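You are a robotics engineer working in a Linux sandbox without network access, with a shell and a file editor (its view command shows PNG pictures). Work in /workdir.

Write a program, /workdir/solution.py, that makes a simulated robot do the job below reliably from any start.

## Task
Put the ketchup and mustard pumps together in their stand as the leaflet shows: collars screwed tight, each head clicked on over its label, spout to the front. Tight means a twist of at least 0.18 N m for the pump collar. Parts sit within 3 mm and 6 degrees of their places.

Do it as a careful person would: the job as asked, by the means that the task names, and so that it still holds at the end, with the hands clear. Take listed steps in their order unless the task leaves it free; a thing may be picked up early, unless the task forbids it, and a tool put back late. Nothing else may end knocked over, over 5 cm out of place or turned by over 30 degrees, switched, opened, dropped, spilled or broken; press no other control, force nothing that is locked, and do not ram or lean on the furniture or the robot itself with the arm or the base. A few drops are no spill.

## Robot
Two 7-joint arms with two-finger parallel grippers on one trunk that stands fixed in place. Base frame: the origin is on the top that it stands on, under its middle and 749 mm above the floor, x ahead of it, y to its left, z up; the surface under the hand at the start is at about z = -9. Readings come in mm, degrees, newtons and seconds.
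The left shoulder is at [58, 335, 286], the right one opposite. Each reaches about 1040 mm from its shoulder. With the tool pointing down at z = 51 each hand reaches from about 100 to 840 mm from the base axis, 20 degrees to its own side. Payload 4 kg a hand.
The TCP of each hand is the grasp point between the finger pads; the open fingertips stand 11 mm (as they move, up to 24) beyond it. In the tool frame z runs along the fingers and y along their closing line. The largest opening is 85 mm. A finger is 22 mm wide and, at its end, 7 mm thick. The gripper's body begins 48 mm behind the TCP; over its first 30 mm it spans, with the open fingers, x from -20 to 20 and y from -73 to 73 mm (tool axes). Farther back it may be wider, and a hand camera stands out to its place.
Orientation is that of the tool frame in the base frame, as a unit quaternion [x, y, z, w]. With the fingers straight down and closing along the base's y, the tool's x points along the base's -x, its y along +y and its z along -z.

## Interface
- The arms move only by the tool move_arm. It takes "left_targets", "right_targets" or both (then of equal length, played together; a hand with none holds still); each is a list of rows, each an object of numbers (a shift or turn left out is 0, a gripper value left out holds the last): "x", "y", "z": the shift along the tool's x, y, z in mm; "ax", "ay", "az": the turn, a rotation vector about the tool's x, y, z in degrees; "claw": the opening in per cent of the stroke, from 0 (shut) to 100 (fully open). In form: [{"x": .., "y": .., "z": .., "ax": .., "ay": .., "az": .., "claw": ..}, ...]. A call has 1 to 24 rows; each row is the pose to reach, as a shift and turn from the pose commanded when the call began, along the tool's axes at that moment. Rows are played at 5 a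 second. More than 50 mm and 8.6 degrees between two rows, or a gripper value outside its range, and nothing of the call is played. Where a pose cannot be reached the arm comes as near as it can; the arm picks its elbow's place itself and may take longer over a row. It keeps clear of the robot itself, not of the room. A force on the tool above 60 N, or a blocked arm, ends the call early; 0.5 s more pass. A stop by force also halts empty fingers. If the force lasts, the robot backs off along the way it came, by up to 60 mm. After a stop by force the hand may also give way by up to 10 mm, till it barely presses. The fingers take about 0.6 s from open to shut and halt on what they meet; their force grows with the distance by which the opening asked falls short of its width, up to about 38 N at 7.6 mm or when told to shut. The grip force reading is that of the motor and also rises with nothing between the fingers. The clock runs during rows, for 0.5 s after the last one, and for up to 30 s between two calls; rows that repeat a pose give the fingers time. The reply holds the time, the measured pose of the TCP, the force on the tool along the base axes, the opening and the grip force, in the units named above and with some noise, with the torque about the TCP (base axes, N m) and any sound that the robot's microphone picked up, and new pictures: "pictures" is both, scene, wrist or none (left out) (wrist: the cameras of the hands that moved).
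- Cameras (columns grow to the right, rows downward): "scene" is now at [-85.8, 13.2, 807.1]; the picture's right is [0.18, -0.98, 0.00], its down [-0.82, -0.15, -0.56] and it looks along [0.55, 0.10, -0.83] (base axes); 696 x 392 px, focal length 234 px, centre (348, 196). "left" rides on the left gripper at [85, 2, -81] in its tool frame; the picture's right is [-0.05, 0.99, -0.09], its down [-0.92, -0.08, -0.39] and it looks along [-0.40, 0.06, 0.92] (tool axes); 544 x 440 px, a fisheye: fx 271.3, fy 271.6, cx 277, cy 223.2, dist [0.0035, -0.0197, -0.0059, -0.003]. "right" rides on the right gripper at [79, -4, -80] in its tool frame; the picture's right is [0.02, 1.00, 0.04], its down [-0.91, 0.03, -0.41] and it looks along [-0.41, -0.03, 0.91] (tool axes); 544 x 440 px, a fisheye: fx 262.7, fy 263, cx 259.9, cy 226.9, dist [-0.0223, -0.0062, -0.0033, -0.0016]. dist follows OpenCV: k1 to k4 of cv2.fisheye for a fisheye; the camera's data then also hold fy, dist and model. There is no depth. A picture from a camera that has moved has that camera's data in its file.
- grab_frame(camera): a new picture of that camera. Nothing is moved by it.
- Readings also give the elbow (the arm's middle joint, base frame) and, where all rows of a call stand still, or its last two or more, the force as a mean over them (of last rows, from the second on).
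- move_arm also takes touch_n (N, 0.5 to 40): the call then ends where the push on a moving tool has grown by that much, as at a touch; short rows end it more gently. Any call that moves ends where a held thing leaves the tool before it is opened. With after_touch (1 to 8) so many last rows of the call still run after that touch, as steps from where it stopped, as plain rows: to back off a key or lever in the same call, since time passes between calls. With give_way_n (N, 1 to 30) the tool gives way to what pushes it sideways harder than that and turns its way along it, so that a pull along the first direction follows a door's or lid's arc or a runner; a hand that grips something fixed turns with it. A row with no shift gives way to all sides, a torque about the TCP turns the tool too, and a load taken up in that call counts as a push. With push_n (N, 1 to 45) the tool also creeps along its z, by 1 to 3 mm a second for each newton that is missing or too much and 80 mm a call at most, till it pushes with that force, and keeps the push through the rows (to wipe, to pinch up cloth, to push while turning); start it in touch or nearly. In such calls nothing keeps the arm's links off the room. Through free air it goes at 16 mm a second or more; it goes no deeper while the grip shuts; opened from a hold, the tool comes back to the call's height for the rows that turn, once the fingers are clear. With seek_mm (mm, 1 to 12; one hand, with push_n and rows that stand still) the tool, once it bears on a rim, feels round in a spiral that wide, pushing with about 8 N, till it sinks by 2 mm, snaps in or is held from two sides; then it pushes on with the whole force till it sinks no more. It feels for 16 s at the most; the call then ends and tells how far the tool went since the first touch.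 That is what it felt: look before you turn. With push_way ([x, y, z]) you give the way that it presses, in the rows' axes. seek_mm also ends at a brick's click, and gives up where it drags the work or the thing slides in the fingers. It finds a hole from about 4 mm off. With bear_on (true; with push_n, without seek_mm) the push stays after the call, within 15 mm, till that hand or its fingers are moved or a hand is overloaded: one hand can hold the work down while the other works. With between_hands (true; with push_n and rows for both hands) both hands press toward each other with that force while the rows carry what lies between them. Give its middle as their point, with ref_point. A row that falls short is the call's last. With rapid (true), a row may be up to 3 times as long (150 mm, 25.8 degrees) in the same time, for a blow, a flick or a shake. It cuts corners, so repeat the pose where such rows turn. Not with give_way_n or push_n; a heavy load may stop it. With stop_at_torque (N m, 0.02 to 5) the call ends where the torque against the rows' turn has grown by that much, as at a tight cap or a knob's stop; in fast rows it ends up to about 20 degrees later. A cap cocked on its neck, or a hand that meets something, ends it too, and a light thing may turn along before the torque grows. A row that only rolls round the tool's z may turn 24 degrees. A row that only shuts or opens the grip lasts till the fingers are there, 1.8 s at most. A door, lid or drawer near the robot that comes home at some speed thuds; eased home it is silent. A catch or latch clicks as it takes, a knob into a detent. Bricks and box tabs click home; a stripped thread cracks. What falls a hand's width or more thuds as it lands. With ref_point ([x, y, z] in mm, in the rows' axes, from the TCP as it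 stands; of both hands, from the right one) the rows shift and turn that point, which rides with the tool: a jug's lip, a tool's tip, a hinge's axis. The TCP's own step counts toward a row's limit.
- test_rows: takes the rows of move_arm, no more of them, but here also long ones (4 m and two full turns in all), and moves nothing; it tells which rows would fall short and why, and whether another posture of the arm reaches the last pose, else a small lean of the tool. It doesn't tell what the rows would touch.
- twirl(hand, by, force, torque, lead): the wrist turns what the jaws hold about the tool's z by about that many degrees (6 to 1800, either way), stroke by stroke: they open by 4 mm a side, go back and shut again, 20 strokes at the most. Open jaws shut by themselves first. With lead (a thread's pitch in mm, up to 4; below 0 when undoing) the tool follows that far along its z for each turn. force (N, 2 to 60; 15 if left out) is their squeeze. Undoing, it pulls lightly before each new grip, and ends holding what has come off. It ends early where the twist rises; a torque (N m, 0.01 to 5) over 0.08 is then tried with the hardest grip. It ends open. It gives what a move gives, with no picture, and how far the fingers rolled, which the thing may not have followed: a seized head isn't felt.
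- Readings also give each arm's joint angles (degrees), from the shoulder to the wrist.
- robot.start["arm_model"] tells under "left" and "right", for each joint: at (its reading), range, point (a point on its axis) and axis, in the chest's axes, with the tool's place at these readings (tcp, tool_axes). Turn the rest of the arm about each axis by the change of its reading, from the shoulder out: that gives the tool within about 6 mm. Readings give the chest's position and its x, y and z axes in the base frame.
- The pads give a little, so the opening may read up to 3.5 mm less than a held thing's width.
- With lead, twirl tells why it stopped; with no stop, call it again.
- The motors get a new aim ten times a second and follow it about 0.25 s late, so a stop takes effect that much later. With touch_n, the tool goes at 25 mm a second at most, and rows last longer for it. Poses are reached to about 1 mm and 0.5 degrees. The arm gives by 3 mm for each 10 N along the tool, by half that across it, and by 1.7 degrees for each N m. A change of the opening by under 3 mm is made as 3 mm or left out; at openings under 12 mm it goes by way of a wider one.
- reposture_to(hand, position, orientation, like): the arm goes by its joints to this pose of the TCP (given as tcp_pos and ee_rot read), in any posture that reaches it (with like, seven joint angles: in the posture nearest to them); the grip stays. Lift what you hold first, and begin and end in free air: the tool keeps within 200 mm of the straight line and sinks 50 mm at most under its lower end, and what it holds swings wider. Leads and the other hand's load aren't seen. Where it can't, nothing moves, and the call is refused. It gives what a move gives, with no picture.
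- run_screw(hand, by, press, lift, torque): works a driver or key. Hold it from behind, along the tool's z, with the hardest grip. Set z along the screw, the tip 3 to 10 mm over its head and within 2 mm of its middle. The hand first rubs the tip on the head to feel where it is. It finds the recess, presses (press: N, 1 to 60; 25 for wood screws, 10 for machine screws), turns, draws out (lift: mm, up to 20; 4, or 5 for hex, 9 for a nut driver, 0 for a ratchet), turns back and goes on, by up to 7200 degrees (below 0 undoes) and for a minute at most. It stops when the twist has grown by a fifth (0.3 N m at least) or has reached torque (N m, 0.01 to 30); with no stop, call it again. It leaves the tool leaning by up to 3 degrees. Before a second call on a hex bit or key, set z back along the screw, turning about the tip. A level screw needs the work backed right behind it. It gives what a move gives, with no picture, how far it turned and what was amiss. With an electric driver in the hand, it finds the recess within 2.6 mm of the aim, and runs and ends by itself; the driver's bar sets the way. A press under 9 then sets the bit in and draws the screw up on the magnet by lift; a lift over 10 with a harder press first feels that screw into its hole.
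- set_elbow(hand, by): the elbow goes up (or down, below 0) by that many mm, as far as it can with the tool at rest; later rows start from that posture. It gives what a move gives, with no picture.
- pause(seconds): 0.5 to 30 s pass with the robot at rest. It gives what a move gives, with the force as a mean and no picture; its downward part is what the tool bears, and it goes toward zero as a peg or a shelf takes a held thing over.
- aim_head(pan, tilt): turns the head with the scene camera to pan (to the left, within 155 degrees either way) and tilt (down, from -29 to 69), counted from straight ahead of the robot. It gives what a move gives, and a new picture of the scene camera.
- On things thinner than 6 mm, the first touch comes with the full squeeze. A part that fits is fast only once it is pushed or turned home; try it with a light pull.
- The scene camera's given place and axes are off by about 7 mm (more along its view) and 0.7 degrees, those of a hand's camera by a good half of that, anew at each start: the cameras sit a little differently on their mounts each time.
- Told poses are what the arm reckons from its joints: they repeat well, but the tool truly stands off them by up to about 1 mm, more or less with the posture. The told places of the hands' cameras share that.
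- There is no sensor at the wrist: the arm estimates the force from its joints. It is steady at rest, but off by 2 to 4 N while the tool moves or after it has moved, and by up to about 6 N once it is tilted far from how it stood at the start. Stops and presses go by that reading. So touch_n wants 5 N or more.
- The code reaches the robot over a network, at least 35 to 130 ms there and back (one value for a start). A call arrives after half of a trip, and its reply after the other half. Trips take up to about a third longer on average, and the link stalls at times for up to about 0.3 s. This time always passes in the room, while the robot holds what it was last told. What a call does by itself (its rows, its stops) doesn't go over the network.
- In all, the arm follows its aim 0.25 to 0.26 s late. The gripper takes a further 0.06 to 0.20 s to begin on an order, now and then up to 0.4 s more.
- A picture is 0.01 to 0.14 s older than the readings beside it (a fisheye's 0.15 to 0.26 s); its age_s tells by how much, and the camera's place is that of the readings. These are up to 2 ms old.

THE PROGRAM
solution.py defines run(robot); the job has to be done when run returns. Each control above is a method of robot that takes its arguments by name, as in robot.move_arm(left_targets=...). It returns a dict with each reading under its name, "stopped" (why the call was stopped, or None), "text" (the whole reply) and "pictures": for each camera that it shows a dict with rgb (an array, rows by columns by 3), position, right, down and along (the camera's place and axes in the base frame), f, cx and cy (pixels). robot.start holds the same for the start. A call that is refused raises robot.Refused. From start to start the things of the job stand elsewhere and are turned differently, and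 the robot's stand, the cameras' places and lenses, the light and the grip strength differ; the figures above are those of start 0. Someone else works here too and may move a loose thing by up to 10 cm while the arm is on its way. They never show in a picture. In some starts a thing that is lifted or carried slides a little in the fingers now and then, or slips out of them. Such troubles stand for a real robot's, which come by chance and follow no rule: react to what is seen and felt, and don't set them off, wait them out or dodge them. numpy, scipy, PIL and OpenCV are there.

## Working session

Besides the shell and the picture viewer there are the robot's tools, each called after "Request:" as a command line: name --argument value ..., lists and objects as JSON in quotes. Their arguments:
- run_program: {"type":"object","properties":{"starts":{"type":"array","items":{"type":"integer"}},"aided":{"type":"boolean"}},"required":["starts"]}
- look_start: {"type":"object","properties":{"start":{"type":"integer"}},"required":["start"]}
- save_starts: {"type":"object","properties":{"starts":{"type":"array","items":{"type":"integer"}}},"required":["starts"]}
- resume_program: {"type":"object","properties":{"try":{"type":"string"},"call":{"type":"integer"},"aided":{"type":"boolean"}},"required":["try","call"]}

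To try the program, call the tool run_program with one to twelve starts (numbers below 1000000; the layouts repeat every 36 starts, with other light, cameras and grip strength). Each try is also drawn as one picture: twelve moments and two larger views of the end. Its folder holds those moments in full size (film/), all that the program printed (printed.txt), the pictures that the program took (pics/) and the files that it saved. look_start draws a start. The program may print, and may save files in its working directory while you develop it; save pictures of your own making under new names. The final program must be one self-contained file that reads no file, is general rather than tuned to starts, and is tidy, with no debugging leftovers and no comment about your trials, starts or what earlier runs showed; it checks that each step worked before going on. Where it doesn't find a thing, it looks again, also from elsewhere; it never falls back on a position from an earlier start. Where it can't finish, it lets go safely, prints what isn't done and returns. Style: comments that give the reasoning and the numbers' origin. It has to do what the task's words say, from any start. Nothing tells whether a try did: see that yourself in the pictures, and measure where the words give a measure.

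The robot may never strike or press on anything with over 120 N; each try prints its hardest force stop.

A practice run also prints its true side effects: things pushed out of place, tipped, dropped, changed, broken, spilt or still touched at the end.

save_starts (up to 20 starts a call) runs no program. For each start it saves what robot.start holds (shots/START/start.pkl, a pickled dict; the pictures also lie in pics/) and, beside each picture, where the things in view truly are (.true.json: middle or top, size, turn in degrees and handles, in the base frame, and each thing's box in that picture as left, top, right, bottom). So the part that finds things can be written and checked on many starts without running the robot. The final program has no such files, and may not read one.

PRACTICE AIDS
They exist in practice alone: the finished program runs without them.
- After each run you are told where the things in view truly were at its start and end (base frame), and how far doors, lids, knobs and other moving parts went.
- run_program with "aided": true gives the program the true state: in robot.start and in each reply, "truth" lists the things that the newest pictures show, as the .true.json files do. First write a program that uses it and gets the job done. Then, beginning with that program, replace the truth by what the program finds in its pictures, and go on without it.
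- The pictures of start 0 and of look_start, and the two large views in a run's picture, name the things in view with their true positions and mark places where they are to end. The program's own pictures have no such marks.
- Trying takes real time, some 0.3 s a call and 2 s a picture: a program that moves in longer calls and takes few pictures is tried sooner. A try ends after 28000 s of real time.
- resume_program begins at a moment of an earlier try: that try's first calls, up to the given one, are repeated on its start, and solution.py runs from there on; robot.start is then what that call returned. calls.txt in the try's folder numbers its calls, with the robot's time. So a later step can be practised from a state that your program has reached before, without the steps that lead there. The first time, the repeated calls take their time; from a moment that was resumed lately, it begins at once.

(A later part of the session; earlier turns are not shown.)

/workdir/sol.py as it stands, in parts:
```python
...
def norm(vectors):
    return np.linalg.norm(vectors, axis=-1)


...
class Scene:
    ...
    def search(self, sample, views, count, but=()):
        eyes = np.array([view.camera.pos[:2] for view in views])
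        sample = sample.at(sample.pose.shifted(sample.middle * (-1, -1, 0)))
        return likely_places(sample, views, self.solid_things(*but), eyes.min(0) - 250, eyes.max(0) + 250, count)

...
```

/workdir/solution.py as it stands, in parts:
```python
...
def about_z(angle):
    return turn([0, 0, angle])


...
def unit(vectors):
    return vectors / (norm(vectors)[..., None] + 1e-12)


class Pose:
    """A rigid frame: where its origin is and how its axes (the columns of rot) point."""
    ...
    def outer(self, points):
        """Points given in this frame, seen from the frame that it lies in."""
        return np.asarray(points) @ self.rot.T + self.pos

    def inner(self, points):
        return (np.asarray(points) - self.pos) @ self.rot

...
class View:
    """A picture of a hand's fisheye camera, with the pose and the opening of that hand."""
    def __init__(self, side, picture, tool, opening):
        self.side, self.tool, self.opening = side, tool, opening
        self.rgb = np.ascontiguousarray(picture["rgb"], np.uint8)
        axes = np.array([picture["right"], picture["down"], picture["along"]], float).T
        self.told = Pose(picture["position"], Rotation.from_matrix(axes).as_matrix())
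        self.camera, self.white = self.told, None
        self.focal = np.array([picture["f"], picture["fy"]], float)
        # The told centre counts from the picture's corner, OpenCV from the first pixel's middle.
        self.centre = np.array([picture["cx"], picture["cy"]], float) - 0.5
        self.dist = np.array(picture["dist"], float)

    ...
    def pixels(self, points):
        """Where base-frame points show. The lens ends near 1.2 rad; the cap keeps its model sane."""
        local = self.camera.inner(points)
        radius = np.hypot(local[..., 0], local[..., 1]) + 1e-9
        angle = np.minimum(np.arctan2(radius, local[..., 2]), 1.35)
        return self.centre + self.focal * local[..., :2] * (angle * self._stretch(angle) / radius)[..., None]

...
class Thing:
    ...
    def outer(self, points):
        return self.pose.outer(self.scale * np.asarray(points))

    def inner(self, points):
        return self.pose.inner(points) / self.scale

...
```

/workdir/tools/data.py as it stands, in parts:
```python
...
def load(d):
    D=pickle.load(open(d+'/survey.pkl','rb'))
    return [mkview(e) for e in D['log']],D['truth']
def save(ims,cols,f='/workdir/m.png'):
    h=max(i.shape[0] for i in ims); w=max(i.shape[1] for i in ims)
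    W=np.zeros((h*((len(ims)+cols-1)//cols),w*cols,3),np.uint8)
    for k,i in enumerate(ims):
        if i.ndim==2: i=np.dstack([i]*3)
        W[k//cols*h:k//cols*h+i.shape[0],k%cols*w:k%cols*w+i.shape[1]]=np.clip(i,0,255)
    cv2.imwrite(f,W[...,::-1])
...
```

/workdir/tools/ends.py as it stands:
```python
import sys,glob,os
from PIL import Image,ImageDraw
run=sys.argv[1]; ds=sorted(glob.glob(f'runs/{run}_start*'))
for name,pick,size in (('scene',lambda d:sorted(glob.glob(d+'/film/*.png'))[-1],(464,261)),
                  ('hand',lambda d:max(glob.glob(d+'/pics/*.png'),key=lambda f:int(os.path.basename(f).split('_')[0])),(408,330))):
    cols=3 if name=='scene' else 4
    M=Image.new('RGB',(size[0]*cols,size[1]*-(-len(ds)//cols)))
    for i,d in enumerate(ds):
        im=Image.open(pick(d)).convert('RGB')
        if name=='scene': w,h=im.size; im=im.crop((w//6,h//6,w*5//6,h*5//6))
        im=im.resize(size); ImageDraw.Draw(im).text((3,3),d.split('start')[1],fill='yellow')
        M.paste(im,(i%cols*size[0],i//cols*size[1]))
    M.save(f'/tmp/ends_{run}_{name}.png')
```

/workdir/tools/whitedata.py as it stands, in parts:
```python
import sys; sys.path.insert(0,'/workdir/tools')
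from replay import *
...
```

Request:
run_program --starts '[7129,7240,7350,7461,7572,7683,7794,7906,8016,8127,8239,8350]'

```text
start 7129: the program ran to its end; ended at 1086 s after 745 calls; force stops 0; side effects: none; picture: runs/060_start7129/film.png
truly, at the start (base frame, mm): sauce jar middle [733.0, -331.0, 50.0], turned 132.0 degrees; pump lid middle [650.0, -268.0, 14.0], turned 122.0 degrees; pump barrel middle [680.0, -12.0, 57.0], turned -133.0 degrees; pump spring middle [656.0, -53.0, 27.0], turned 55.0 degrees; pump plunger middle [739.0, -209.0, 49.0], turned 75.0 degrees; sauce jar middle [215.0, 214.0, 50.0], turned -38.0 degrees; pump lid middle [303.0, 144.0, 14.0], turned -32.0 degrees; pump barrel middle [464.0, 171.0, 57.0], turned 101.0 degrees; pump spring middle [380.0, 105.0, 27.0], turned 44.0 degrees; pump plunger middle [297.0, 255.0, 49.0], turned -20.0 degrees; pump collar middle [757.0, -154.0, 14.0], turned 111.0 degrees; ketchup pump head middle [811.0, -223.0, 19.0], turned 148.0 degrees; pump collar middle [377.0, 280.0, 14.0], turned -11.0 degrees; mustard pump head middle [287.0, 322.0, 19.0], turned 139.0 degrees; sauce pump leaflet middle [461.0, -387.0, 120.0], turned 122.0 degrees; mustard pump tray middle [295.0, 227.0, 11.0], turned 139.0 degrees
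truly, at the end (base frame, mm): sauce jar middle [491.0, -77.0, 53.0], turned 134.0 degrees; pump lid middle [491.0, -77.0, 109.0], turned 134.0 degrees; pump plunger middle [491.0, -77.0, 126.0], turned 88.0 degrees; sauce jar middle [423.0, -6.0, 53.0], turned -46.0 degrees; pump lid middle [423.0, -7.0, 109.0], turned -46.0 degrees; pump plunger middle [423.0, -6.0, 126.0], turned -34.0 degrees; pump collar middle [423.0, -7.0, 125.0], turned 171.0 degrees; ketchup pump head middle [519.0, -50.0, 178.0], turned 134.0 degrees; pump collar middle [491.0, -77.0, 125.0], turned -79.0 degrees; mustard pump head middle [451.0, 21.0, 178.0], turned 134.0 degrees; sauce pump leaflet middle [461.0, -387.0, 120.0], turned 122.0 degrees
Both pumps are put together.

start 7240: the program ran to its end; ended at 1038 s after 741 calls; force stops 0; side effects: none; picture: runs/060_start7240/film.png
truly, at the start (base frame, mm): sauce jar middle [486.0, -229.0, 42.0], turned 118.0 degrees; pump lid middle [430.0, -130.0, 7.0], turned 117.0 degrees; pump barrel middle [472.0, 17.0, 48.0], turned -124.0 degrees; pump spring middle [381.0, 14.0, 19.0], turned 122.0 degrees; pump plunger middle [521.0, -110.0, 41.0], turned -166.0 degrees; sauce jar middle [474.0, 483.0, 42.0], turned -92.0 degrees; pump lid middle [471.0, 408.0, 7.0], turned -91.0 degrees; pump barrel middle [499.0, 604.0, 48.0], turned -99.0 degrees; pump spring middle [651.0, 307.0, 19.0], turned -61.0 degrees; pump plunger middle [572.0, 448.0, 41.0], turned 47.0 degrees; pump collar middle [593.0, -88.0, 7.0], turned -51.0 degrees; ketchup pump head middle [588.0, -238.0, 6.0], turned 161.0 degrees; pump collar middle [639.0, 461.0, 7.0], turned -20.0 degrees; mustard pump head middle [598.0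, 511.0, 12.0], turned 89.0 degrees; sauce pump leaflet middle [184.0, -29.0, 119.0], turned 85.0 degrees; ketchup pump tray middle [506.0, -150.0, 5.0], turned 117.0 degrees
truly, at the end (base frame, mm): sauce jar middle [468.0, 130.0, 45.0], turned 87.0 degrees; pump lid middle [467.0, 130.0, 97.0], turned 87.0 degrees; pump plunger middle [473.0, 223.0, 113.0], turned -138.0 degrees; sauce jar middle [473.0, 223.0, 45.0], turned -92.0 degrees; pump lid middle [472.0, 222.0, 97.0], turned -92.0 degrees; pump plunger middle [468.0, 130.0, 113.0], turned 16.0 degrees; pump collar middle [467.0, 130.0, 112.0], turned 88.0 degrees; ketchup pump head middle [505.0, 128.0, 162.0], turned 88.0 degrees; pump collar middle [472.0, 222.0, 112.0], turned -5.0 degrees; mustard pump head middle [509.0, 221.0, 163.0], turned 87.0 degrees; mustard pump tray middle [534.0, 449.0, 5.0], turned 89.0 degrees
Both pumps are put together.

start 7350: the program ran to its end; ended at 1083 s after 733 calls; force stops 0; side effects: none; picture: runs/060_start7350/film.png
truly, at the start (base frame, mm): sauce jar middle [495.0, -343.0, 50.0], turned -107.0 degrees; pump lid middle [538.0, -232.0, 16.0], turned -110.0 degrees; pump barrel middle [557.0, -152.0, 57.0], turned -171.0 degrees; pump spring middle [406.0, -215.0, 28.0], turned -124.0 degrees; pump plunger middle [619.0, -298.0, 49.0], turned 130.0 degrees; sauce jar middle [466.0, 346.0, 50.0], turned -75.0 degrees; pump lid middle [506.0, 242.0, 16.0], turned -96.0 degrees; pump barrel middle [481.0, 438.0, 57.0], turned -74.0 degrees; pump spring middle [371.0, 268.0, 28.0], turned 120.0 degrees; pump plunger middle [560.0, 304.0, 49.0], turned -16.0 degrees; pump collar middle [666.0, -329.0, 16.0], turned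 -58.0 degrees; ketchup pump head middle [620.0, -389.0, 20.0], turned 74.0 degrees; pump collar middle [612.0, 328.0, 16.0], turned 151.0 degrees; mustard pump head middle [591.0, 368.0, 20.0], turned 104.0 degrees; sauce pump stand middle [486.0, 6.0, 28.0], turned 94.0 degrees; sauce pump leaflet middle [259.0, -310.0, 125.0], turned 105.0 degrees
truly, at the end (base frame, mm): sauce jar middle [489.0, -40.0, 53.0], turned -86.0 degrees; pump lid middle [488.0, -40.0, 105.0], turned -86.0 degrees; pump plunger middle [488.0, -40.0, 121.0], turned 169.0 degrees; sauce jar middle [482.0, 52.0, 53.0], turned -86.0 degrees; pump lid middle [481.0, 52.0, 105.0], turned -86.0 degrees; pump plunger middle [482.0, 52.0, 121.0], turned -46.0 degrees; pump collar middle [481.0, 52.0, 120.0], turned 142.0 degrees; ketchup pump head middle [525.0, -38.0, 169.0], turned 94.0 degrees; pump collar middle [488.0, -40.0, 120.0], turned -156.0 degrees; mustard pump head middle [519.0, 55.0, 170.0], turned 94.0 degrees; sauce pump leaflet middle [259.0, -310.0, 125.0], turned 105.0 degrees
Both pumps are put together.

start 7461: the program ran to its end; ended at 1095 s after 722 calls; force stops 0; side effects: none; picture: runs/060_start7461/film.png
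truly, at the start (base frame, mm): sauce jar middle [481.0, -181.0, 44.0], turned -103.0 degrees; pump lid middle [480.0, -75.0, 9.0], turned 54.0 degrees; pump barrel middle [652.0, 38.0, 50.0], turned -43.0 degrees; pump spring middle [588.0, -92.0, 25.0], turned 42.0 degrees; pump plunger middle [560.0, -149.0, 43.0], turned -178.0 degrees; sauce jar middle [464.0, 503.0, 44.0], turned 90.0 degrees; pump lid middle [481.0, 405.0, 9.0], turned -92.0 degrees; pump barrel middle [528.0, 592.0, 50.0], turned 167.0 degrees; pump spring middle [569.0, 441.0, 25.0], turned 83.0 degrees; pump plunger middle [592.0, 413.0, 43.0], turned -108.0 degrees; pump collar middle [614.0, -153.0, 9.0], turned 179.0 degrees; ketchup pump head middle [555.0, -244.0, 9.0], turned -31.0 degrees; pump collar middle [627.0, 453.0, 9.0], turned -23.0 degrees; mustard pump head middle [594.0, 505.0, 14.0], turned 91.0 degrees; mustard pump tray middle [532.0, 441.0, 7.0], turned 91.0 degrees; ketchup pump tray middle [532.0, -126.0, 7.0], turned 85.0 degrees
truly, at the end (base frame, mm): sauce jar middle [493.0, 129.0, 47.0], turned -90.0 degrees; pump lid middle [492.0, 223.0, 99.0], turned 90.0 degrees; pump plunger middle [493.0, 223.0, 115.0], turned -148.0 degrees; sauce jar middle [493.0, 223.0, 47.0], turned 90.0 degrees; pump lid middle [492.0, 128.0, 99.0], turned -90.0 degrees; pump plunger middle [493.0, 128.0, 115.0], turned -134.0 degrees; pump collar middle [492.0, 128.0, 114.0], turned 55.0 degrees; ketchup pump head middle [530.0, 129.0, 164.0], turned 91.0 degrees; pump collar middle [492.0, 223.0, 114.0], turned 118.0 degrees; mustard pump head middle [529.0, 223.0, 164.0], turned 90.0 degrees; mustard pump tray middle [532.0, 441.0, 7.0], turned 91.0 degrees
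Both pumps are put together.

start 7572: the program ran to its end; ended at 1110 s after 729 calls; force stops 0; side effects: none; picture: runs/060_start7572/film.png
truly, at the start (base frame, mm): sauce jar middle [660.0, -321.0, 46.0], turned -34.0 degrees; pump lid middle [471.0, -186.0, 5.0], turned 135.0 degrees; pump barrel middle [539.0, -113.0, 53.0], turned 121.0 degrees; pump spring middle [641.0, -5.0, 22.0], turned -69.0 degrees; pump plunger middle [679.0, -186.0, 45.0], turned -110.0 degrees; sauce jar middle [165.0, 158.0, 46.0], turned 124.0 degrees; pump lid middle [260.0, 121.0, 9.0], turned 135.0 degrees; pump barrel middle [377.0, 170.0, 53.0], turned 169.0 degrees; pump spring middle [367.0, 258.0, 26.0], turned 117.0 degrees; pump plunger middle [260.0, 227.0, 45.0], turned -107.0 degrees; pump collar middle [717.0, -141.0, 9.0], turned -139.0 degrees; ketchup pump head middle [767.0, -224.0, 14.0], turned 142.0 degrees; pump collar middle [314.0, 280.0, 9.0], turned -102.0 degrees; mustard pump head middle [216.0, 285.0, 14.0], turned 149.0 degrees; sauce pump stand middle [407.0, -37.0, 22.0], turned 136.0 degrees; mustard pump tray middle [240.0, 193.0, 7.0], turned 149.0 degrees
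truly, at the end (base frame, mm): sauce jar middle [371.0, -2.0, 49.0], turned -44.0 degrees; pump lid middle [442.0, -72.0, 105.0], turned 136.0 degrees; pump plunger middle [442.0, -72.0, 122.0], turned -93.0 degrees; sauce jar middle [442.0, -72.0, 49.0], turned 136.0 degrees; pump lid middle [371.0, -2.0, 105.0], turned 136.0 degrees; pump plunger middle [371.0, -2.0, 122.0], turned -122.0 degrees; pump collar middle [371.0, -2.0, 120.0], turned 123.0 degrees; ketchup pump head middle [469.0, -44.0, 174.0], turned 136.0 degrees; pump collar middle [442.0, -72.0, 120.0], turned 80.0 degrees; mustard pump head middle [398.0, 26.0, 174.0], turned 135.0 degrees; sauce pump leaflet middle [424.0, -486.0, 117.0], turned 129.0 degrees
Both pumps are put together.

start 7683: the program ran to its end; ended at 1013 s after 705 calls; force stops 0; side effects: none; picture: runs/060_start7683/film.png
truly, at the start (base frame, mm): sauce jar middle [655.0, -334.0, 50.0], turned -38.0 degrees; pump lid middle [596.0, -249.0, 14.0], turned -32.0 degrees; pump barrel middle [819.0, -319.0, 57.0], turned -54.0 degrees; pump spring middle [677.0, -378.0, 30.0], turned 166.0 degrees; pump plunger middle [670.0, -234.0, 49.0], turned 159.0 degrees; sauce jar middle [213.0, 191.0, 50.0], turned -61.0 degrees; pump lid middle [291.0, 137.0, 14.0], turned 119.0 degrees; pump barrel middle [433.0, 182.0, 57.0], turned -153.0 degrees; pump spring middle [474.0, 140.0, 27.0], turned 79.0 degrees; pump plunger middle [308.0, 219.0, 49.0], turned -133.0 degrees; pump collar middle [725.0, -203.0, 14.0], turned -157.0 degrees; ketchup pump head middle [758.0, -256.0, 19.0], turned 135.0 degrees; pump collar middle [376.0, 260.0, 14.0], turned -41.0 degrees; mustard pump head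 middle [245.0, 307.0, 13.0], turned 56.0 degrees; sauce pump leaflet middle [418.0, -431.0, 123.0], turned 120.0 degrees; sauce pump stand middle [434.0, -73.0, 27.0], turned 135.0 degrees
truly, at the end (base frame, mm): sauce jar middle [469.0, -108.0, 53.0], turned -45.0 degrees; pump lid middle [469.0, -109.0, 107.0], turned -45.0 degrees; pump plunger middle [469.0, -108.0, 123.0], turned 173.0 degrees; sauce jar middle [400.0, -39.0, 53.0], turned -45.0 degrees; pump lid middle [400.0, -40.0, 107.0], turned 135.0 degrees; pump plunger middle [400.0, -39.0, 123.0], turned -150.0 degrees; pump collar middle [469.0, -109.0, 122.0], turned -100.0 degrees; ketchup pump head middle [496.0, -81.0, 173.0], turned 135.0 degrees; pump collar middle [400.0, -40.0, 122.0], turned -129.0 degrees; mustard pump head middle [426.0, -13.0, 174.0], turned 135.0 degrees; sauce pump leaflet middle [418.0, -431.0, 123.0], turned 120.0 degrees
Both pumps are put together.

start 7794: the program ran to its end; ended at 1065 s after 738 calls; force stops 0; side effects: none; picture: runs/060_start7794/film.png
truly, at the start (base frame, mm): sauce jar middle [478.0, -72.0, 44.0], turned 84.0 degrees; pump lid middle [470.0, 3.0, 10.0], turned -89.0 degrees; pump barrel middle [506.0, 106.0, 51.0], turned -50.0 degrees; pump spring middle [385.0, -48.0, 22.0], turned 145.0 degrees; pump plunger middle [557.0, 456.0, 43.0], turned -78.0 degrees; sauce jar middle [409.0, 562.0, 44.0], turned -83.0 degrees; pump lid middle [427.0, 451.0, 10.0], turned 107.0 degrees; pump barrel middle [445.0, 677.0, 51.0], turned -38.0 degrees; pump spring middle [557.0, -10.0, 25.0], turned -151.0 degrees; pump plunger middle [513.0, 494.0, 43.0], turned -136.0 degrees; pump collar middle [634.0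, -31.0, 10.0], turned 66.0 degrees; ketchup pump head middle [559.0, -176.0, 6.0], turned -68.0 degrees; pump collar middle [576.0, 514.0, 10.0], turned -69.0 degrees; mustard pump head middle [532.0, 584.0, 14.0], turned 97.0 degrees; sauce pump leaflet middle [197.0, 9.0, 125.0], turned 84.0 degrees; mustard pump tray middle [477.0, 513.0, 7.0], turned 97.0 degrees
truly, at the end (base frame, mm): sauce jar middle [460.0, 199.0, 47.0], turned 87.0 degrees; pump lid middle [459.0, 199.0, 100.0], turned -93.0 degrees; pump plunger middle [460.0, 199.0, 116.0], turned -107.0 degrees; sauce jar middle [463.0, 292.0, 47.0], turned -93.0 degrees; pump lid middle [462.0, 292.0, 100.0], turned 87.0 degrees; pump plunger middle [462.0, 292.0, 116.0], turned -167.0 degrees; pump collar middle [462.0, 292.0, 114.0], turned 174.0 degrees; ketchup pump head middle [496.0, 198.0, 165.0], turned 88.0 degrees; pump collar middle [459.0, 199.0, 114.0], turned -18.0 degrees; mustard pump head middle [499.0, 290.0, 164.0], turned 87.0 degrees; mustard pump tray middle [477.0, 513.0, 7.0], turned 97.0 degrees
Both pumps are put together.

start 7906: the program ran to its end; ended at 1071 s after 728 calls; force stops 0; side effects: none; picture: runs/060_start7906/film.png
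truly, at the start (base frame, mm): sauce jar middle [663.0, -355.0, 48.0], turned -43.0 degrees; pump lid middle [570.0, -303.0, 12.0], turned 148.0 degrees; pump barrel middle [628.0, -75.0, 55.0], turned -109.0 degrees; pump spring middle [522.0, -175.0, 24.0], turned -166.0 degrees; pump plunger middle [219.0, 152.0, 47.0], turned 40.0 degrees; sauce jar middle [41.0, 181.0, 44.0], turned -49.0 degrees; pump lid middle [254.0, 100.0, 12.0], turned 147.0 degrees; pump barrel middle [234.0, 353.0, 55.0], turned 9.0 degrees; pump spring middle [675.0, -245.0, 28.0], turned -83.0 degrees; pump plunger middle [304.0, 186.0, 47.0], turned -177.0 degrees; pump collar middle [707.0, -215.0, 12.0], turned 163.0 degrees; ketchup pump head middle [746.0, -254.0, 17.0], turned 152.0 degrees; pump collar middle [346.0, 214.0, 12.0], turned -176.0 degrees; mustard pump head middle [278.0, 253.0, 17.0], turned 133.0 degrees; mustard pump tray middle [276.0, 159.0, 9.0], turned 133.0 degrees; sauce pump stand middle [403.0, -76.0, 24.0], turned 131.0 degrees
truly, at the end (base frame, mm): sauce jar middle [435.0, -115.0, 51.0], turned -49.0 degrees; pump lid middle [435.0, -115.0, 106.0], turned 131.0 degrees; pump barrel middle [371.0, -39.0, 71.0], turned -97.0 degrees; pump plunger middle [371.0, -38.0, 123.0], turned 51.0 degrees; sauce jar middle [371.0, -39.0, 51.0], turned -48.0 degrees; pump lid middle [370.0, -39.0, 106.0], turned 132.0 degrees; pump barrel middle [435.0, -116.0, 71.0], turned -39.0 degrees; pump plunger middle [436.0, -115.0, 123.0], turned 172.0 degrees; pump collar middle [435.0, -115.0, 122.0], turned 121.0 degrees; ketchup pump head middle [465.0, -90.0, 174.0], turned 131.0 degrees; pump collar middle [370.0, -39.0, 122.0], turned 170.0 degrees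; mustard pump head middle [400.0, -13.0, 174.0], turned 131.0 degrees; sauce pump leaflet middle [424.0, -525.0, 123.0], turned 138.0 degrees
Both pumps are put together.

start 8016: the program ran to its end; ended at 1119 s after 721 calls; force stops 0; side effects: none; picture: runs/060_start8016/film.png
truly, at the start (base frame, mm): sauce jar middle [597.0, -381.0, 46.0], turned -68.0 degrees; pump lid middle [584.0, -276.0, 10.0], turned -83.0 degrees; pump barrel middle [752.0, -279.0, 57.0], turned -82.0 degrees; pump spring middle [445.0, -225.0, 22.0], turned -64.0 degrees; pump plunger middle [684.0, -296.0, 45.0], turned -178.0 degrees; sauce jar middle [180.0, 159.0, 46.0], turned -47.0 degrees; pump lid middle [227.0, 89.0, 10.0], turned -40.0 degrees; pump barrel middle [406.0, 209.0, 53.0], turned 137.0 degrees; pump spring middle [166.0, 276.0, 22.0], turned -119.0 degrees; pump plunger middle [278.0, 205.0, 45.0], turned 74.0 degrees; pump collar middle [556.0, -134.0, 6.0], turned -79.0 degrees; ketchup pump head middle [731.0, -350.0, 15.0], turned 110.0 degrees; pump collar middle [351.0, 200.0, 10.0], turned -151.0 degrees; mustard pump head middle [272.0, 247.0, 15.0], turned 125.0 degrees; sauce pump leaflet middle [416.0, -477.0, 118.0], turned 131.0 degrees; mustard pump tray middle [257.0, 154.0, 7.0], turned 125.0 degrees
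truly, at the end (base frame, mm): sauce jar middle [371.0, -34.0, 49.0], turned -50.0 degrees; pump lid middle [434.0, -110.0, 105.0], turned -50.0 degrees; pump barrel middle [371.0, -35.0, 69.0], turned -39.0 degrees; pump plunger middle [371.0, -34.0, 121.0], turned -136.0 degrees; sauce jar middle [435.0, -110.0, 49.0], turned -50.0 degrees; pump lid middle [371.0, -34.0, 105.0], turned -50.0 degrees; pump plunger middle [435.0, -110.0, 121.0], turned 50.0 degrees; pump collar middle [371.0, -34.0, 120.0], turned -101.0 degrees; ketchup pump head middle [464.0, -86.0, 173.0], turned 130.0 degrees; pump collar middle [434.0, -110.0, 120.0], turned -139.0 degrees; mustard pump head middle [401.0, -9.0, 173.0], turned 130.0 degrees; sauce pump leaflet middle [416.0, -477.0, 118.0], turned 131.0 degrees
Both pumps are put together.

start 8127: the program ran to its end; ended at 1110 s after 762 calls; force stops 0; side effects: none; picture: runs/060_start8127/film.png
truly, at the start (base frame, mm): sauce jar middle [453.0, -215.0, 43.0], turned -79.0 degrees; pump lid middle [450.0, -88.0, 7.0], turned -84.0 degrees; pump barrel middle [586.0, -112.0, 54.0], turned 79.0 degrees; pump spring middle [458.0, -10.0, 20.0], turned 95.0 degrees; pump plunger middle [562.0, -147.0, 42.0], turned 132.0 degrees; sauce jar middle [502.0, 457.0, 43.0], turned -91.0 degrees; pump lid middle [508.0, 362.0, 7.0], turned -91.0 degrees; pump barrel middle [532.0, 561.0, 50.0], turned 166.0 degrees; pump spring middle [657.0, 274.0, 20.0], turned -145.0 degrees; pump plunger middle [612.0, 415.0, 42.0], turned -45.0 degrees; pump collar middle [592.0, -185.0, 7.0], turned 7.0 degrees; ketchup pump head middle [448.0, -311.0, 4.0], turned -65.0 degrees; pump collar middle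 [663.0, 410.0, 7.0], turned 12.0 degrees; mustard pump head middle [637.0, 481.0, 12.0], turned 91.0 degrees; sauce pump leaflet middle [215.0, -62.0, 119.0], turned 97.0 degrees; sauce pump stand middle [497.0, 133.0, 20.0], turned 86.0 degrees
truly, at the end (base frame, mm): sauce jar middle [493.0, 84.0, 46.0], turned -94.0 degrees; pump lid middle [493.0, 85.0, 100.0], turned -94.0 degrees; pump plunger middle [493.0, 86.0, 117.0], turned 164.0 degrees; sauce jar middle [501.0, 181.0, 46.0], turned -94.0 degrees; pump lid middle [500.0, 181.0, 100.0], turned -93.0 degrees; pump plunger middle [501.0, 181.0, 117.0], turned -76.0 degrees; pump collar middle [500.0, 181.0, 115.0], turned -127.0 degrees; ketchup pump head middle [530.0, 83.0, 168.0], turned 86.0 degrees; pump collar middle [493.0, 85.0, 115.0], turned -179.0 degrees; mustard pump head middle [539.0, 179.0, 167.0], turned 86.0 degrees; mustard pump tray middle [573.0, 414.0, 5.0], turned 91.0 degrees
Both pumps are put together.

start 8239: the program ran to its end; ended at 1102 s after 726 calls; force stops 0; side effects: none; picture: runs/060_start8239/film.png
truly, at the start (base frame, mm): sauce jar middle [679.0, -295.0, 47.0], turned -44.0 degrees; pump lid middle [622.0, -222.0, 13.0], turned -63.0 degrees; pump barrel middle [523.0, -188.0, 53.0], turned -30.0 degrees; pump spring middle [489.0, -252.0, 25.0], turned 131.0 degrees; pump plunger middle [707.0, -186.0, 46.0], turned -172.0 degrees; sauce jar middle [106.0, 212.0, 47.0], turned -47.0 degrees; pump lid middle [168.0, 156.0, 13.0], turned 130.0 degrees; pump barrel middle [277.0, 86.0, 53.0], turned 61.0 degrees; pump spring middle [428.0, 183.0, 25.0], turned -26.0 degrees; pump plunger middle [231.0, 220.0, 46.0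], turned -36.0 degrees; pump collar middle [702.0, -101.0, 13.0], turned -80.0 degrees; ketchup pump head middle [770.0, -212.0, 18.0], turned 136.0 degrees; pump collar middle [247.0, 269.0, 13.0], turned 175.0 degrees; mustard pump head middle [192.0, 301.0, 17.0], turned 133.0 degrees; sauce pump leaflet middle [408.0, -462.0, 120.0], turned 118.0 degrees; sauce pump stand middle [421.0, -53.0, 25.0], turned 131.0 degrees
truly, at the end (base frame, mm): sauce jar middle [392.0, -19.0, 50.0], turned -49.0 degrees; pump lid middle [451.0, -88.0, 101.0], turned -49.0 degrees; pump plunger middle [452.0, -88.0, 117.0], turned -160.0 degrees; sauce jar middle [452.0, -88.0, 50.0], turned -49.0 degrees; pump lid middle [391.0, -18.0, 101.0], turned 131.0 degrees; pump plunger middle [392.0, -18.0, 117.0], turned -56.0 degrees; pump collar middle [451.0, -88.0, 116.0], turned -100.0 degrees; ketchup pump head middle [479.0, -65.0, 165.0], turned 130.0 degrees; pump collar middle [391.0, -18.0, 116.0], turned 121.0 degrees; mustard pump head middle [419.0, 5.0, 166.0], turned 131.0 degrees; sauce pump leaflet middle [408.0, -462.0, 120.0], turned 118.0 degrees
Both pumps are put together.

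start 8350: the program ran to its end; ended at 1171 s after 772 calls; force stops 0; side effects: none; picture: runs/060_start8350/film.png
truly, at the start (base frame, mm): sauce jar middle [692.0, -353.0, 46.0], turned -51.0 degrees; pump lid middle [581.0, -206.0, 14.0], turned -74.0 degrees; pump barrel middle [509.0, -136.0, 57.0], turned -43.0 degrees; pump spring middle [465.0, -176.0, 26.0], turned 140.0 degrees; pump plunger middle [673.0, -160.0, 49.0], turned 90.0 degrees; sauce jar middle [157.0, 206.0, 50.0], turned -37.0 degrees; pump lid middle [232.0, 164.0, 14.0], turned -30.0 degrees; pump barrel middle [360.0, 154.0, 57.0], turned -88.0 degrees; pump spring middle [147.0, 331.0, 26.0], turned -111.0 degrees; pump plunger middle [266.0, 254.0, 49.0], turned -6.0 degrees; pump collar middle [712.0, -138.0, 14.0], turned -170.0 degrees; ketchup pump head middle [739.0, -188.0, 19.0], turned 135.0 degrees; pump collar middle [315.0, 304.0, 14.0], turned -113.0 degrees; mustard pump head middle [228.0, 315.0, 19.0], turned 143.0 degrees; sauce pump stand middle [410.0, -19.0, 26.0], turned 138.0 degrees; sauce pump leaflet middle [470.0, -424.0, 128.0], turned 144.0 degrees
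truly, at the end (base frame, mm): sauce jar middle [372.0, 14.0, 53.0], turned -42.0 degrees; pump lid middle [372.0, 13.0, 108.0], turned -41.0 degrees; pump plunger middle [446.0, -52.0, 125.0], turned 109.0 degrees; sauce jar middle [446.0, -52.0, 53.0], turned -42.0 degrees; pump lid middle [445.0, -52.0, 108.0], turned -42.0 degrees; pump plunger middle [372.0, 14.0, 124.0], turned -19.0 degrees; pump collar middle [372.0, 13.0, 123.0], turned 83.0 degrees; ketchup pump head middle [472.0, -22.0, 174.0], turned 139.0 degrees; pump collar middle [445.0, -52.0, 123.0], turned 47.0 degrees; mustard pump head middle [398.0, 42.0, 175.0], turned 139.0 degrees; sauce pump leaflet middle [470.0, -424.0, 128.0], turned 144.0 degrees
Setback: the right arm did not get through: stopped in row 7 (right hand): the held thing left the tool; the commanded pose is now the measured one.
Both pumps are put together.
```

```bash
cd /workdir && python3 tools/ends.py 060 && cat > /tmp/chk.py <<'EOF'
import glob,pickle,json,numpy as np,re
np.set_printoptions(precision=1,suppress=True,linewidth=200)
S={}
for f in glob.glob('/workdir/shots/*/pics/*.true.json')+glob.glob('/workdir/shots/*/*.true.json'):
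    n=int(re.search(r'shots/\D*(\d+)',f).group(1)); J=json.load(open(f)); J=J if isinstance(J,list) else next(v for v in J.values() if isinstance(v,list))
    for k in J:
        if 'stand' in k['name'] and 'centre' in k: S[n%36]=k
for d in sorted(glob.glob('/workdir/runs/*/log.pkl'))[::-1]:
    n=int(re.search(r'start(\d+)',d).group(1))%36
    if n not in S:
        for _,_,_,r in pickle.load(open(d,'rb'))['calls']:
            for k in r.get('truth') or []:
                if 'stand' in k['name'] and 'centre' in k: S.setdefault(n,k)
E={ # jar, jar, lid, lid, plunger, plunger, collar, collar, ketchup, mustard, head yaws
7129:[(491,-77,53),(423,-6,53),(491,-77,109),(423,-7,109),(491,-77,126),(423,-6,126),(423,-7,125),(491,-77,125),(519,-50,178),(451,21,178),(134,134)],
7240:[(468,130,45),(473,223,45),(467,130,97),(472,222,97),(473,223,113),(468,130,113),(467,130,112),(472,222,112),(505,128,162),(509,221,163),(88,87)],
7350:[(489,-40,53),(482,52,53),(488,-40,105),(481,52,105),(488,-40,121),(482,52,121),(481,52,120),(488,-40,120),(525,-38,169),(519,55,170),(94,94)],
7461:[(493,129,47),(493,223,47),(492,223,99),(492,128,99),(493,223,115),(493,128,115),(492,128,114),(492,223,114),(530,129,164),(529,223,164),(91,90)],
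7572:[(371,-2,49),(442,-72,49),(442,-72,105),(371,-2,105),(442,-72,122),(371,-2,122),(371,-2,120),(442,-72,120),(469,-44,174),(398,26,174),(136,135)],
7683:[(469,-108,53),(400,-39,53),(469,-109,107),(400,-40,107),(469,-108,123),(400,-39,123),(469,-109,122),(400,-40,122),(496,-81,173),(426,-13,174),(135,135)],
7794:[(460,199,47),(463,292,47),(459,199,100),(462,292,100),(460,199,116),(462,292,116),(462,292,114),(459,199,114),(496,198,165),(499,290,164),(88,87)],
7906:[(435,-115,51),(371,-39,51),(435,-115,106),(370,-39,106),(371,-38,123),(436,-115,123),(435,-115,122),(370,-39,122),(465,-90,174),(400,-13,174),(131,131)],
8016:[(371,-34,49),(435,-110,49),(434,-110,105),(371,-34,105),(371,-34,121),(435,-110,121),(371,-34,120),(434,-110,120),(464,-86,173),(401,-9,173),(130,130)],
8127:[(493,84,46),(501,181,46),(493,85,100),(500,181,100),(493,86,117),(501,181,117),(500,181,115),(493,85,115),(530,83,168),(539,179,167),(86,86)],
8239:[(392,-19,50),(452,-88,50),(451,-88,101),(391,-18,101),(452,-88,117),(392,-18,117),(451,-88,116),(391,-18,116),(479,-65,165),(419,5,166),(130,131)],
8350:[(372,14,53),(446,-52,53),(372,13,108),(445,-52,108),(446,-52,125),(372,14,124),(372,13,123),(445,-52,123),(472,-22,174),(398,42,175),(139,139)]}
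Z=[55.7]*2+[110.7]*2+[127.5]*2+[126.2]*2+[179.2]*2
for n,e in E.items():
    s=S.get(n%36)
    if not s: print(n,'no stand truth'); continue
    sc=max(s['size'])/196; u=np.array([np.cos(np.radians(s['yaw'])),np.sin(np.radians(s['yaw']))]); f=np.array([u[1],-u[0]]); o=[]
    for i,(c,z) in enumerate(zip(e,Z)):
        p=np.array(c,float)-s['centre']; sg=np.sign(p[:2]@u)
        o.append(np.linalg.norm([p[:2]@f-37.5*sc*(i>7),p[:2]@u-sg*49.2*sc,p[2]+(29.5-z)*sc]))
    print(n,s['centre'],s['yaw'],np.array(o),'max %.1f'%max(o),'yaw',np.subtract(e[-1],s['yaw']))
EOF
python3 /tmp/chk.py
```

```text
7129 [457.0, -41.0, 27.0] 134.0 [0.9 1.3 0.8 2.1 0.9 1.3 2.1 0.7 1.1 1.7] max 2.1 yaw [0. 0.]
7240 [471.0, 176.0, 19.0] 87.0 [1.5 1.  1.9 1.9 0.5 1.2 1.9 1.9 1.3 0.6] max 1.9 yaw [1. 0.]
7350 [486.0, 6.0, 28.0] 94.0 [0.9 1.1 1.6 2.  1.6 1.2 1.9 1.5 1.9 1.1] max 2.0 yaw [0. 0.]
7461 [494.0, 176.0, 21.0] 90.0 [1.4 1.4 2.1 2.3 1.1 1.5 2.4 2.1 0.3 0.8] max 2.4 yaw [1. 0.]
7572 [407.0, -37.0, 22.0] 136.0 [0.3 1.2 1.1 0.2 1.1 0.2 0.7 1.3 1.1 1.1] max 1.3 yaw [ 0. -1.]
7683 [434.0, -73.0, 27.0] 135.0 [1.1 0.4 1.9 1.3 1.2 0.6 1.9 1.3 2.2 0.6] max 2.2 yaw [0. 0.]
7794 [461.0, 246.0, 22.0] 87.0 [1.5 1.2 0.5 1.9 1.5 1.9 2.  0.9 1.9 2.1] max 2.1 yaw [1. 0.]
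7906 [403.0, -76.0, 24.0] 131.0 [1.9 0.9 1.8 0.7 1.  1.8 1.9 1.  1.9 1.5] max 1.9 yaw [0. 0.]
8016 [403.0, -71.0, 22.0] 130.0 [1.2 1.1 1.6 1.4 1.1 0.9 1.1 1.4 1.3 1. ] max 1.6 yaw [0. 0.]
8127 [497.0, 133.0, 20.0] 86.0 [0.7 0.8 0.9 0.8 1.7 0.8 1.  1.1 1.3 2. ] max 2.0 yaw [0. 0.]
8239 [421.0, -53.0, 25.0] 131.0 [1.8 0.6 0.8 0.8 0.7 1.6 0.5 0.5 1.5 1.8] max 1.8 yaw [-1.  0.]
8350 [410.0, -19.0, 26.0] 138.0 [1.6 1.  1.9 1.8 1.2 1.4 1.7 1.6 2.7 0.9] max 2.7 yaw [1. 1.]
```

View /tmp/ends_060_hand.png

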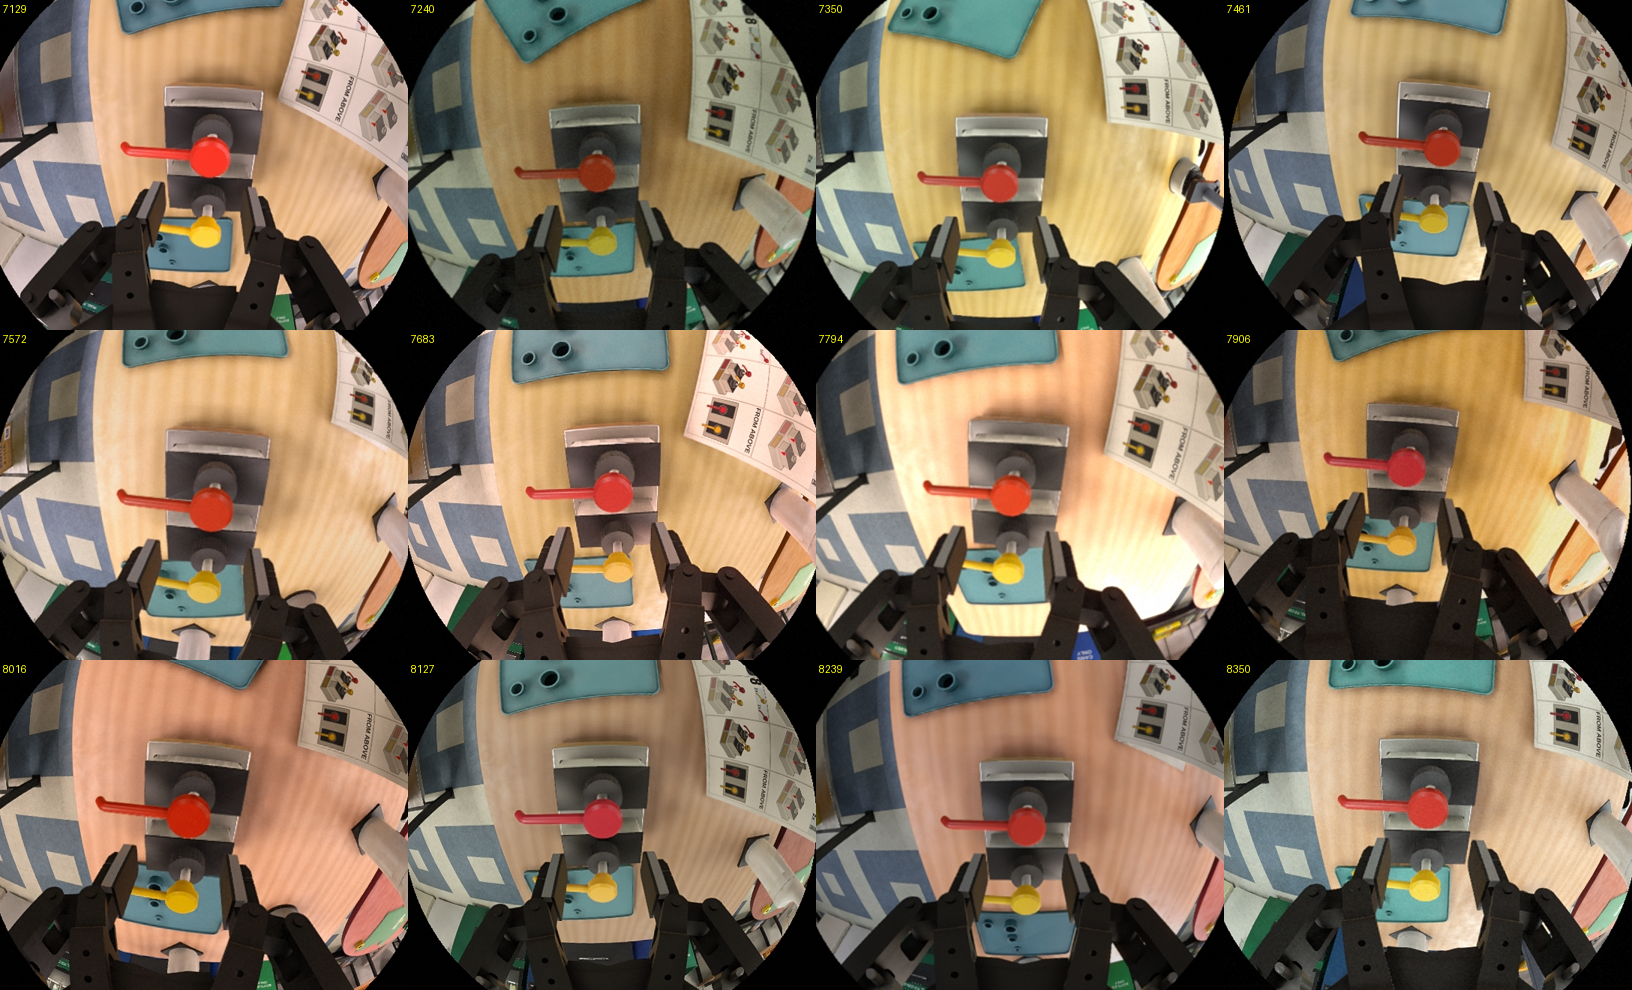

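View /tmp/ends_060_scene.png

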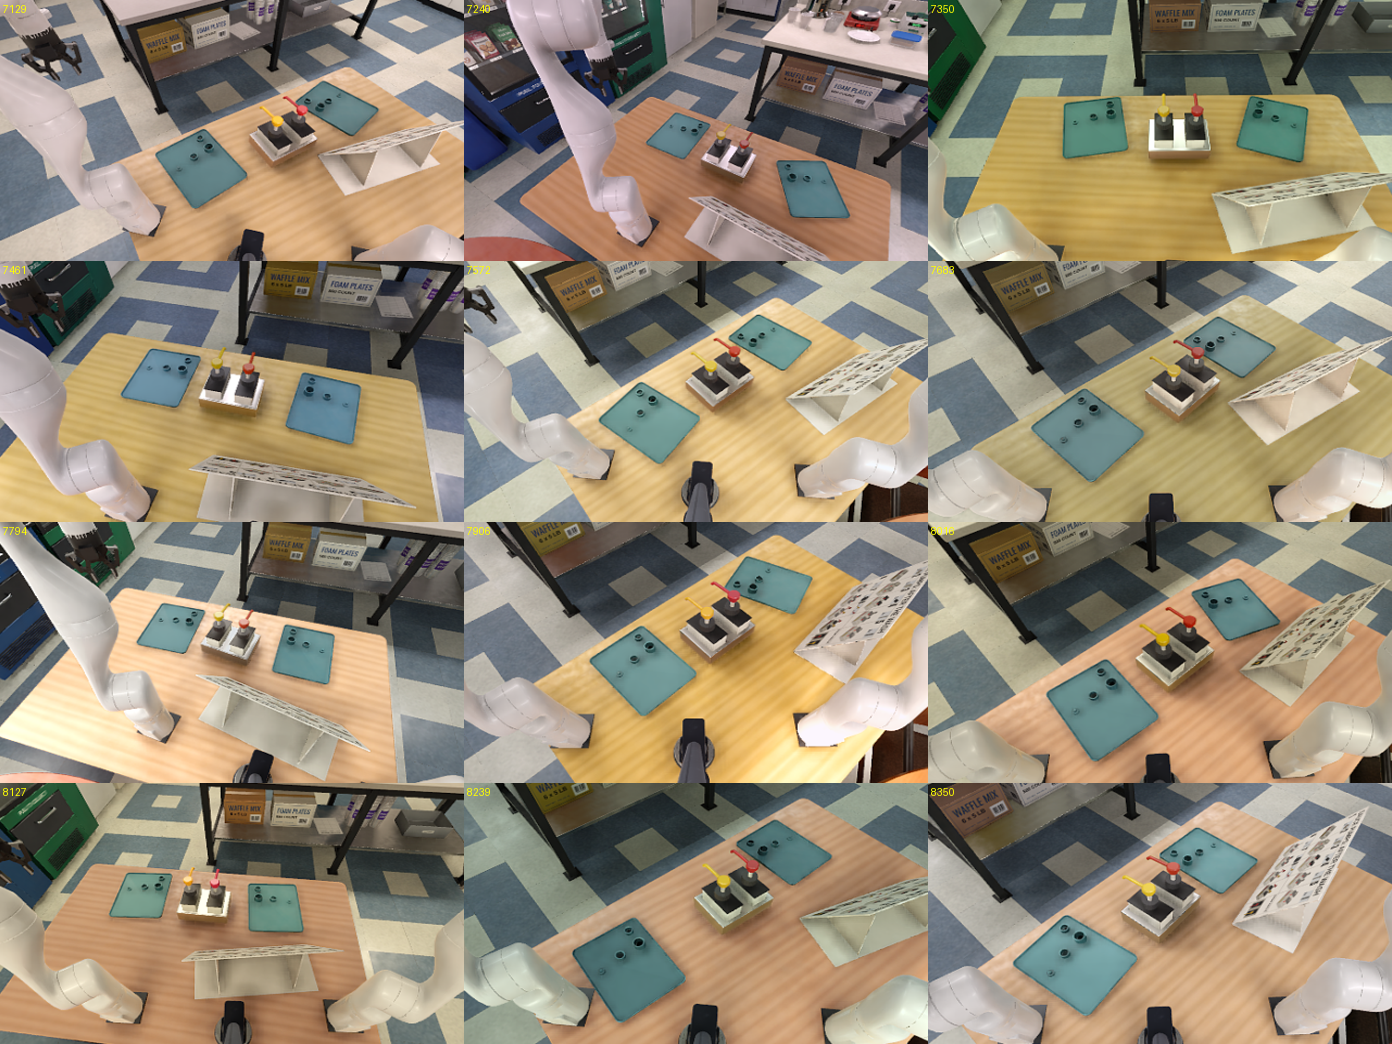

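```bash
cd /workdir && ls runs/060_start8350 runs/060_start8350/pics | head -20; cat tools/plain.py | head -40; cat runs/060_start8350/printed.txt
```

```text
runs/060_start8350:
calls.txt
film
film.png
pics
printed.txt
solution.py

runs/060_start8350/pics:
000_left.json
000_left.png
000_right.json
000_right.png
000_scene.json
000_scene.png
015_left.json
015_left.png
018_left.json
018_left.png
022_left.json
# rebuilds the Job's first survey from the pictures of a run without a log
import sys,os,json,pickle; sys.path.insert(0,'/workdir')
import sol; from sol import *
np.set_printoptions(precision=1,suppress=True,linewidth=200)
class Plain:
    Refused=KeyError
    def __init__(s,d):
        s.d='/workdir/runs/'+d+'/pics/'; s.start=pickle.load(open('/workdir/shots/%s/start.pkl'%d.split('start')[1],'rb'))
        s.files=sorted([f[:-4] for f in os.listdir(s.d) if f.endswith('.png') and not f.startswith('000')],key=lambda f:int(f.split('_')[0]))
        s.job=Job(s); s.arms={a.side:a for a in s.job.arms}
        s.mount={k:a.tool.inverse()@View(k,s.start['pictures'][k],a.tool,85).told for k,a in s.arms.items()}
    def view(s,f,opening=85):
        side=f.split('_')[1]; p=json.load(open(s.d+f+'.json')); p['rgb']=cv2.imread(s.d+f+'.png')[...,::-1]
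        v=View(side,p,Pose(),opening); v.tool=v.told@s.mount[side].inverse(); return s.arms[side].corrected(v)
    def know(s):
        it=iter(s.files); s.views=[]
        def survey(shift):
            V=[s.view(next(it)) for _ in range(26)]; s.views+=V; print('survey',shift); return V
        s.job.survey=survey; Arm.rest=lambda a:None; s.job.get_to_know_the_table(); return s.job
Setback: the right arm did not get through: stopped in row 7 (right hand): the held thing left the tool; the commanded pose is now the measured one.
Both pumps are put together.
```

```bash
cd /workdir && cat > /tmp/lab.py <<'EOF'
import sys,os,json; sys.path.insert(0,'/workdir'); sys.path.insert(0,'/workdir/tools')
from data import *
ST={7129:(457,-41,27,134),7240:(471,176,19,87),7350:(486,6,28,94),7461:(494,176,21,90),7572:(407,-37,22,136),7683:(434,-73,27,135),7794:(461,246,22,87),7906:(403,-76,24,131),8016:(403,-71,22,130),8127:(497,133,20,86),8239:(421,-53,25,131),8350:(410,-19,26,138)}
ims=[]
for n,s in ST.items():
    d=f'/workdir/runs/060_start{n}/pics/'; F=Pose(s[:3],about_z(s[3]-90)); best=None
    for f in os.listdir(d):
        if f.endswith('.json') and 'scene' not in f:
            p=json.load(open(d+f)); e=F.inner(p['position'])-(71,0,0); sc=e[0]/norm(e)**2
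            if np.dot(unit(F.outer((71,0,0))-p['position']),p['along'])>.85 and (not best or sc>best[0]): best=(sc,f,p)
    _,f,p=best; p['rgb']=cv2.imread(d+f[:-5]+'.png')[...,::-1]; v=View(f[:-5].split('_')[1],p,Pose(),85); c=v.pixels(F.outer([(55,0,0)]))[0]; k=1.6
    im=cv2.warpAffine(np.ascontiguousarray(p['rgb']),np.array([[k,0,150-k*c[0]],[0,k,120-k*c[1]]]),(300,240)); cv2.putText(im,str(n),(3,14),0,.5,(255,255,0),1); ims.append(im)
save(ims,4,'/tmp/lab.png')
d='/workdir/runs/060_start8350/pics/'
fs=sorted([f for f in os.listdir(d) if f.endswith('.json')],key=lambda f:int(f.split('_')[0]))[29:]
z=[json.load(open(d+f))['position'][2] for f in fs]
i=next(i for i in range(len(z)-3) if np.ptp(z[i:i+4])<15 and min(z[i:i+4])>380); print(fs[i-2:i+4])
save([cv2.imread(d+f[:-5]+'.png')[...,::-1] for f in fs[i-1:i+2]],3,'/tmp/slip.png')
EOF
python3 /tmp/lab.py; cmp solution.py runs/060_start8350/solution.py && echo same
```

```text
['111_right.json', '115_right.json', '130_right.json', '134_right.json', '137_right.json', '140_right.json']
same
```

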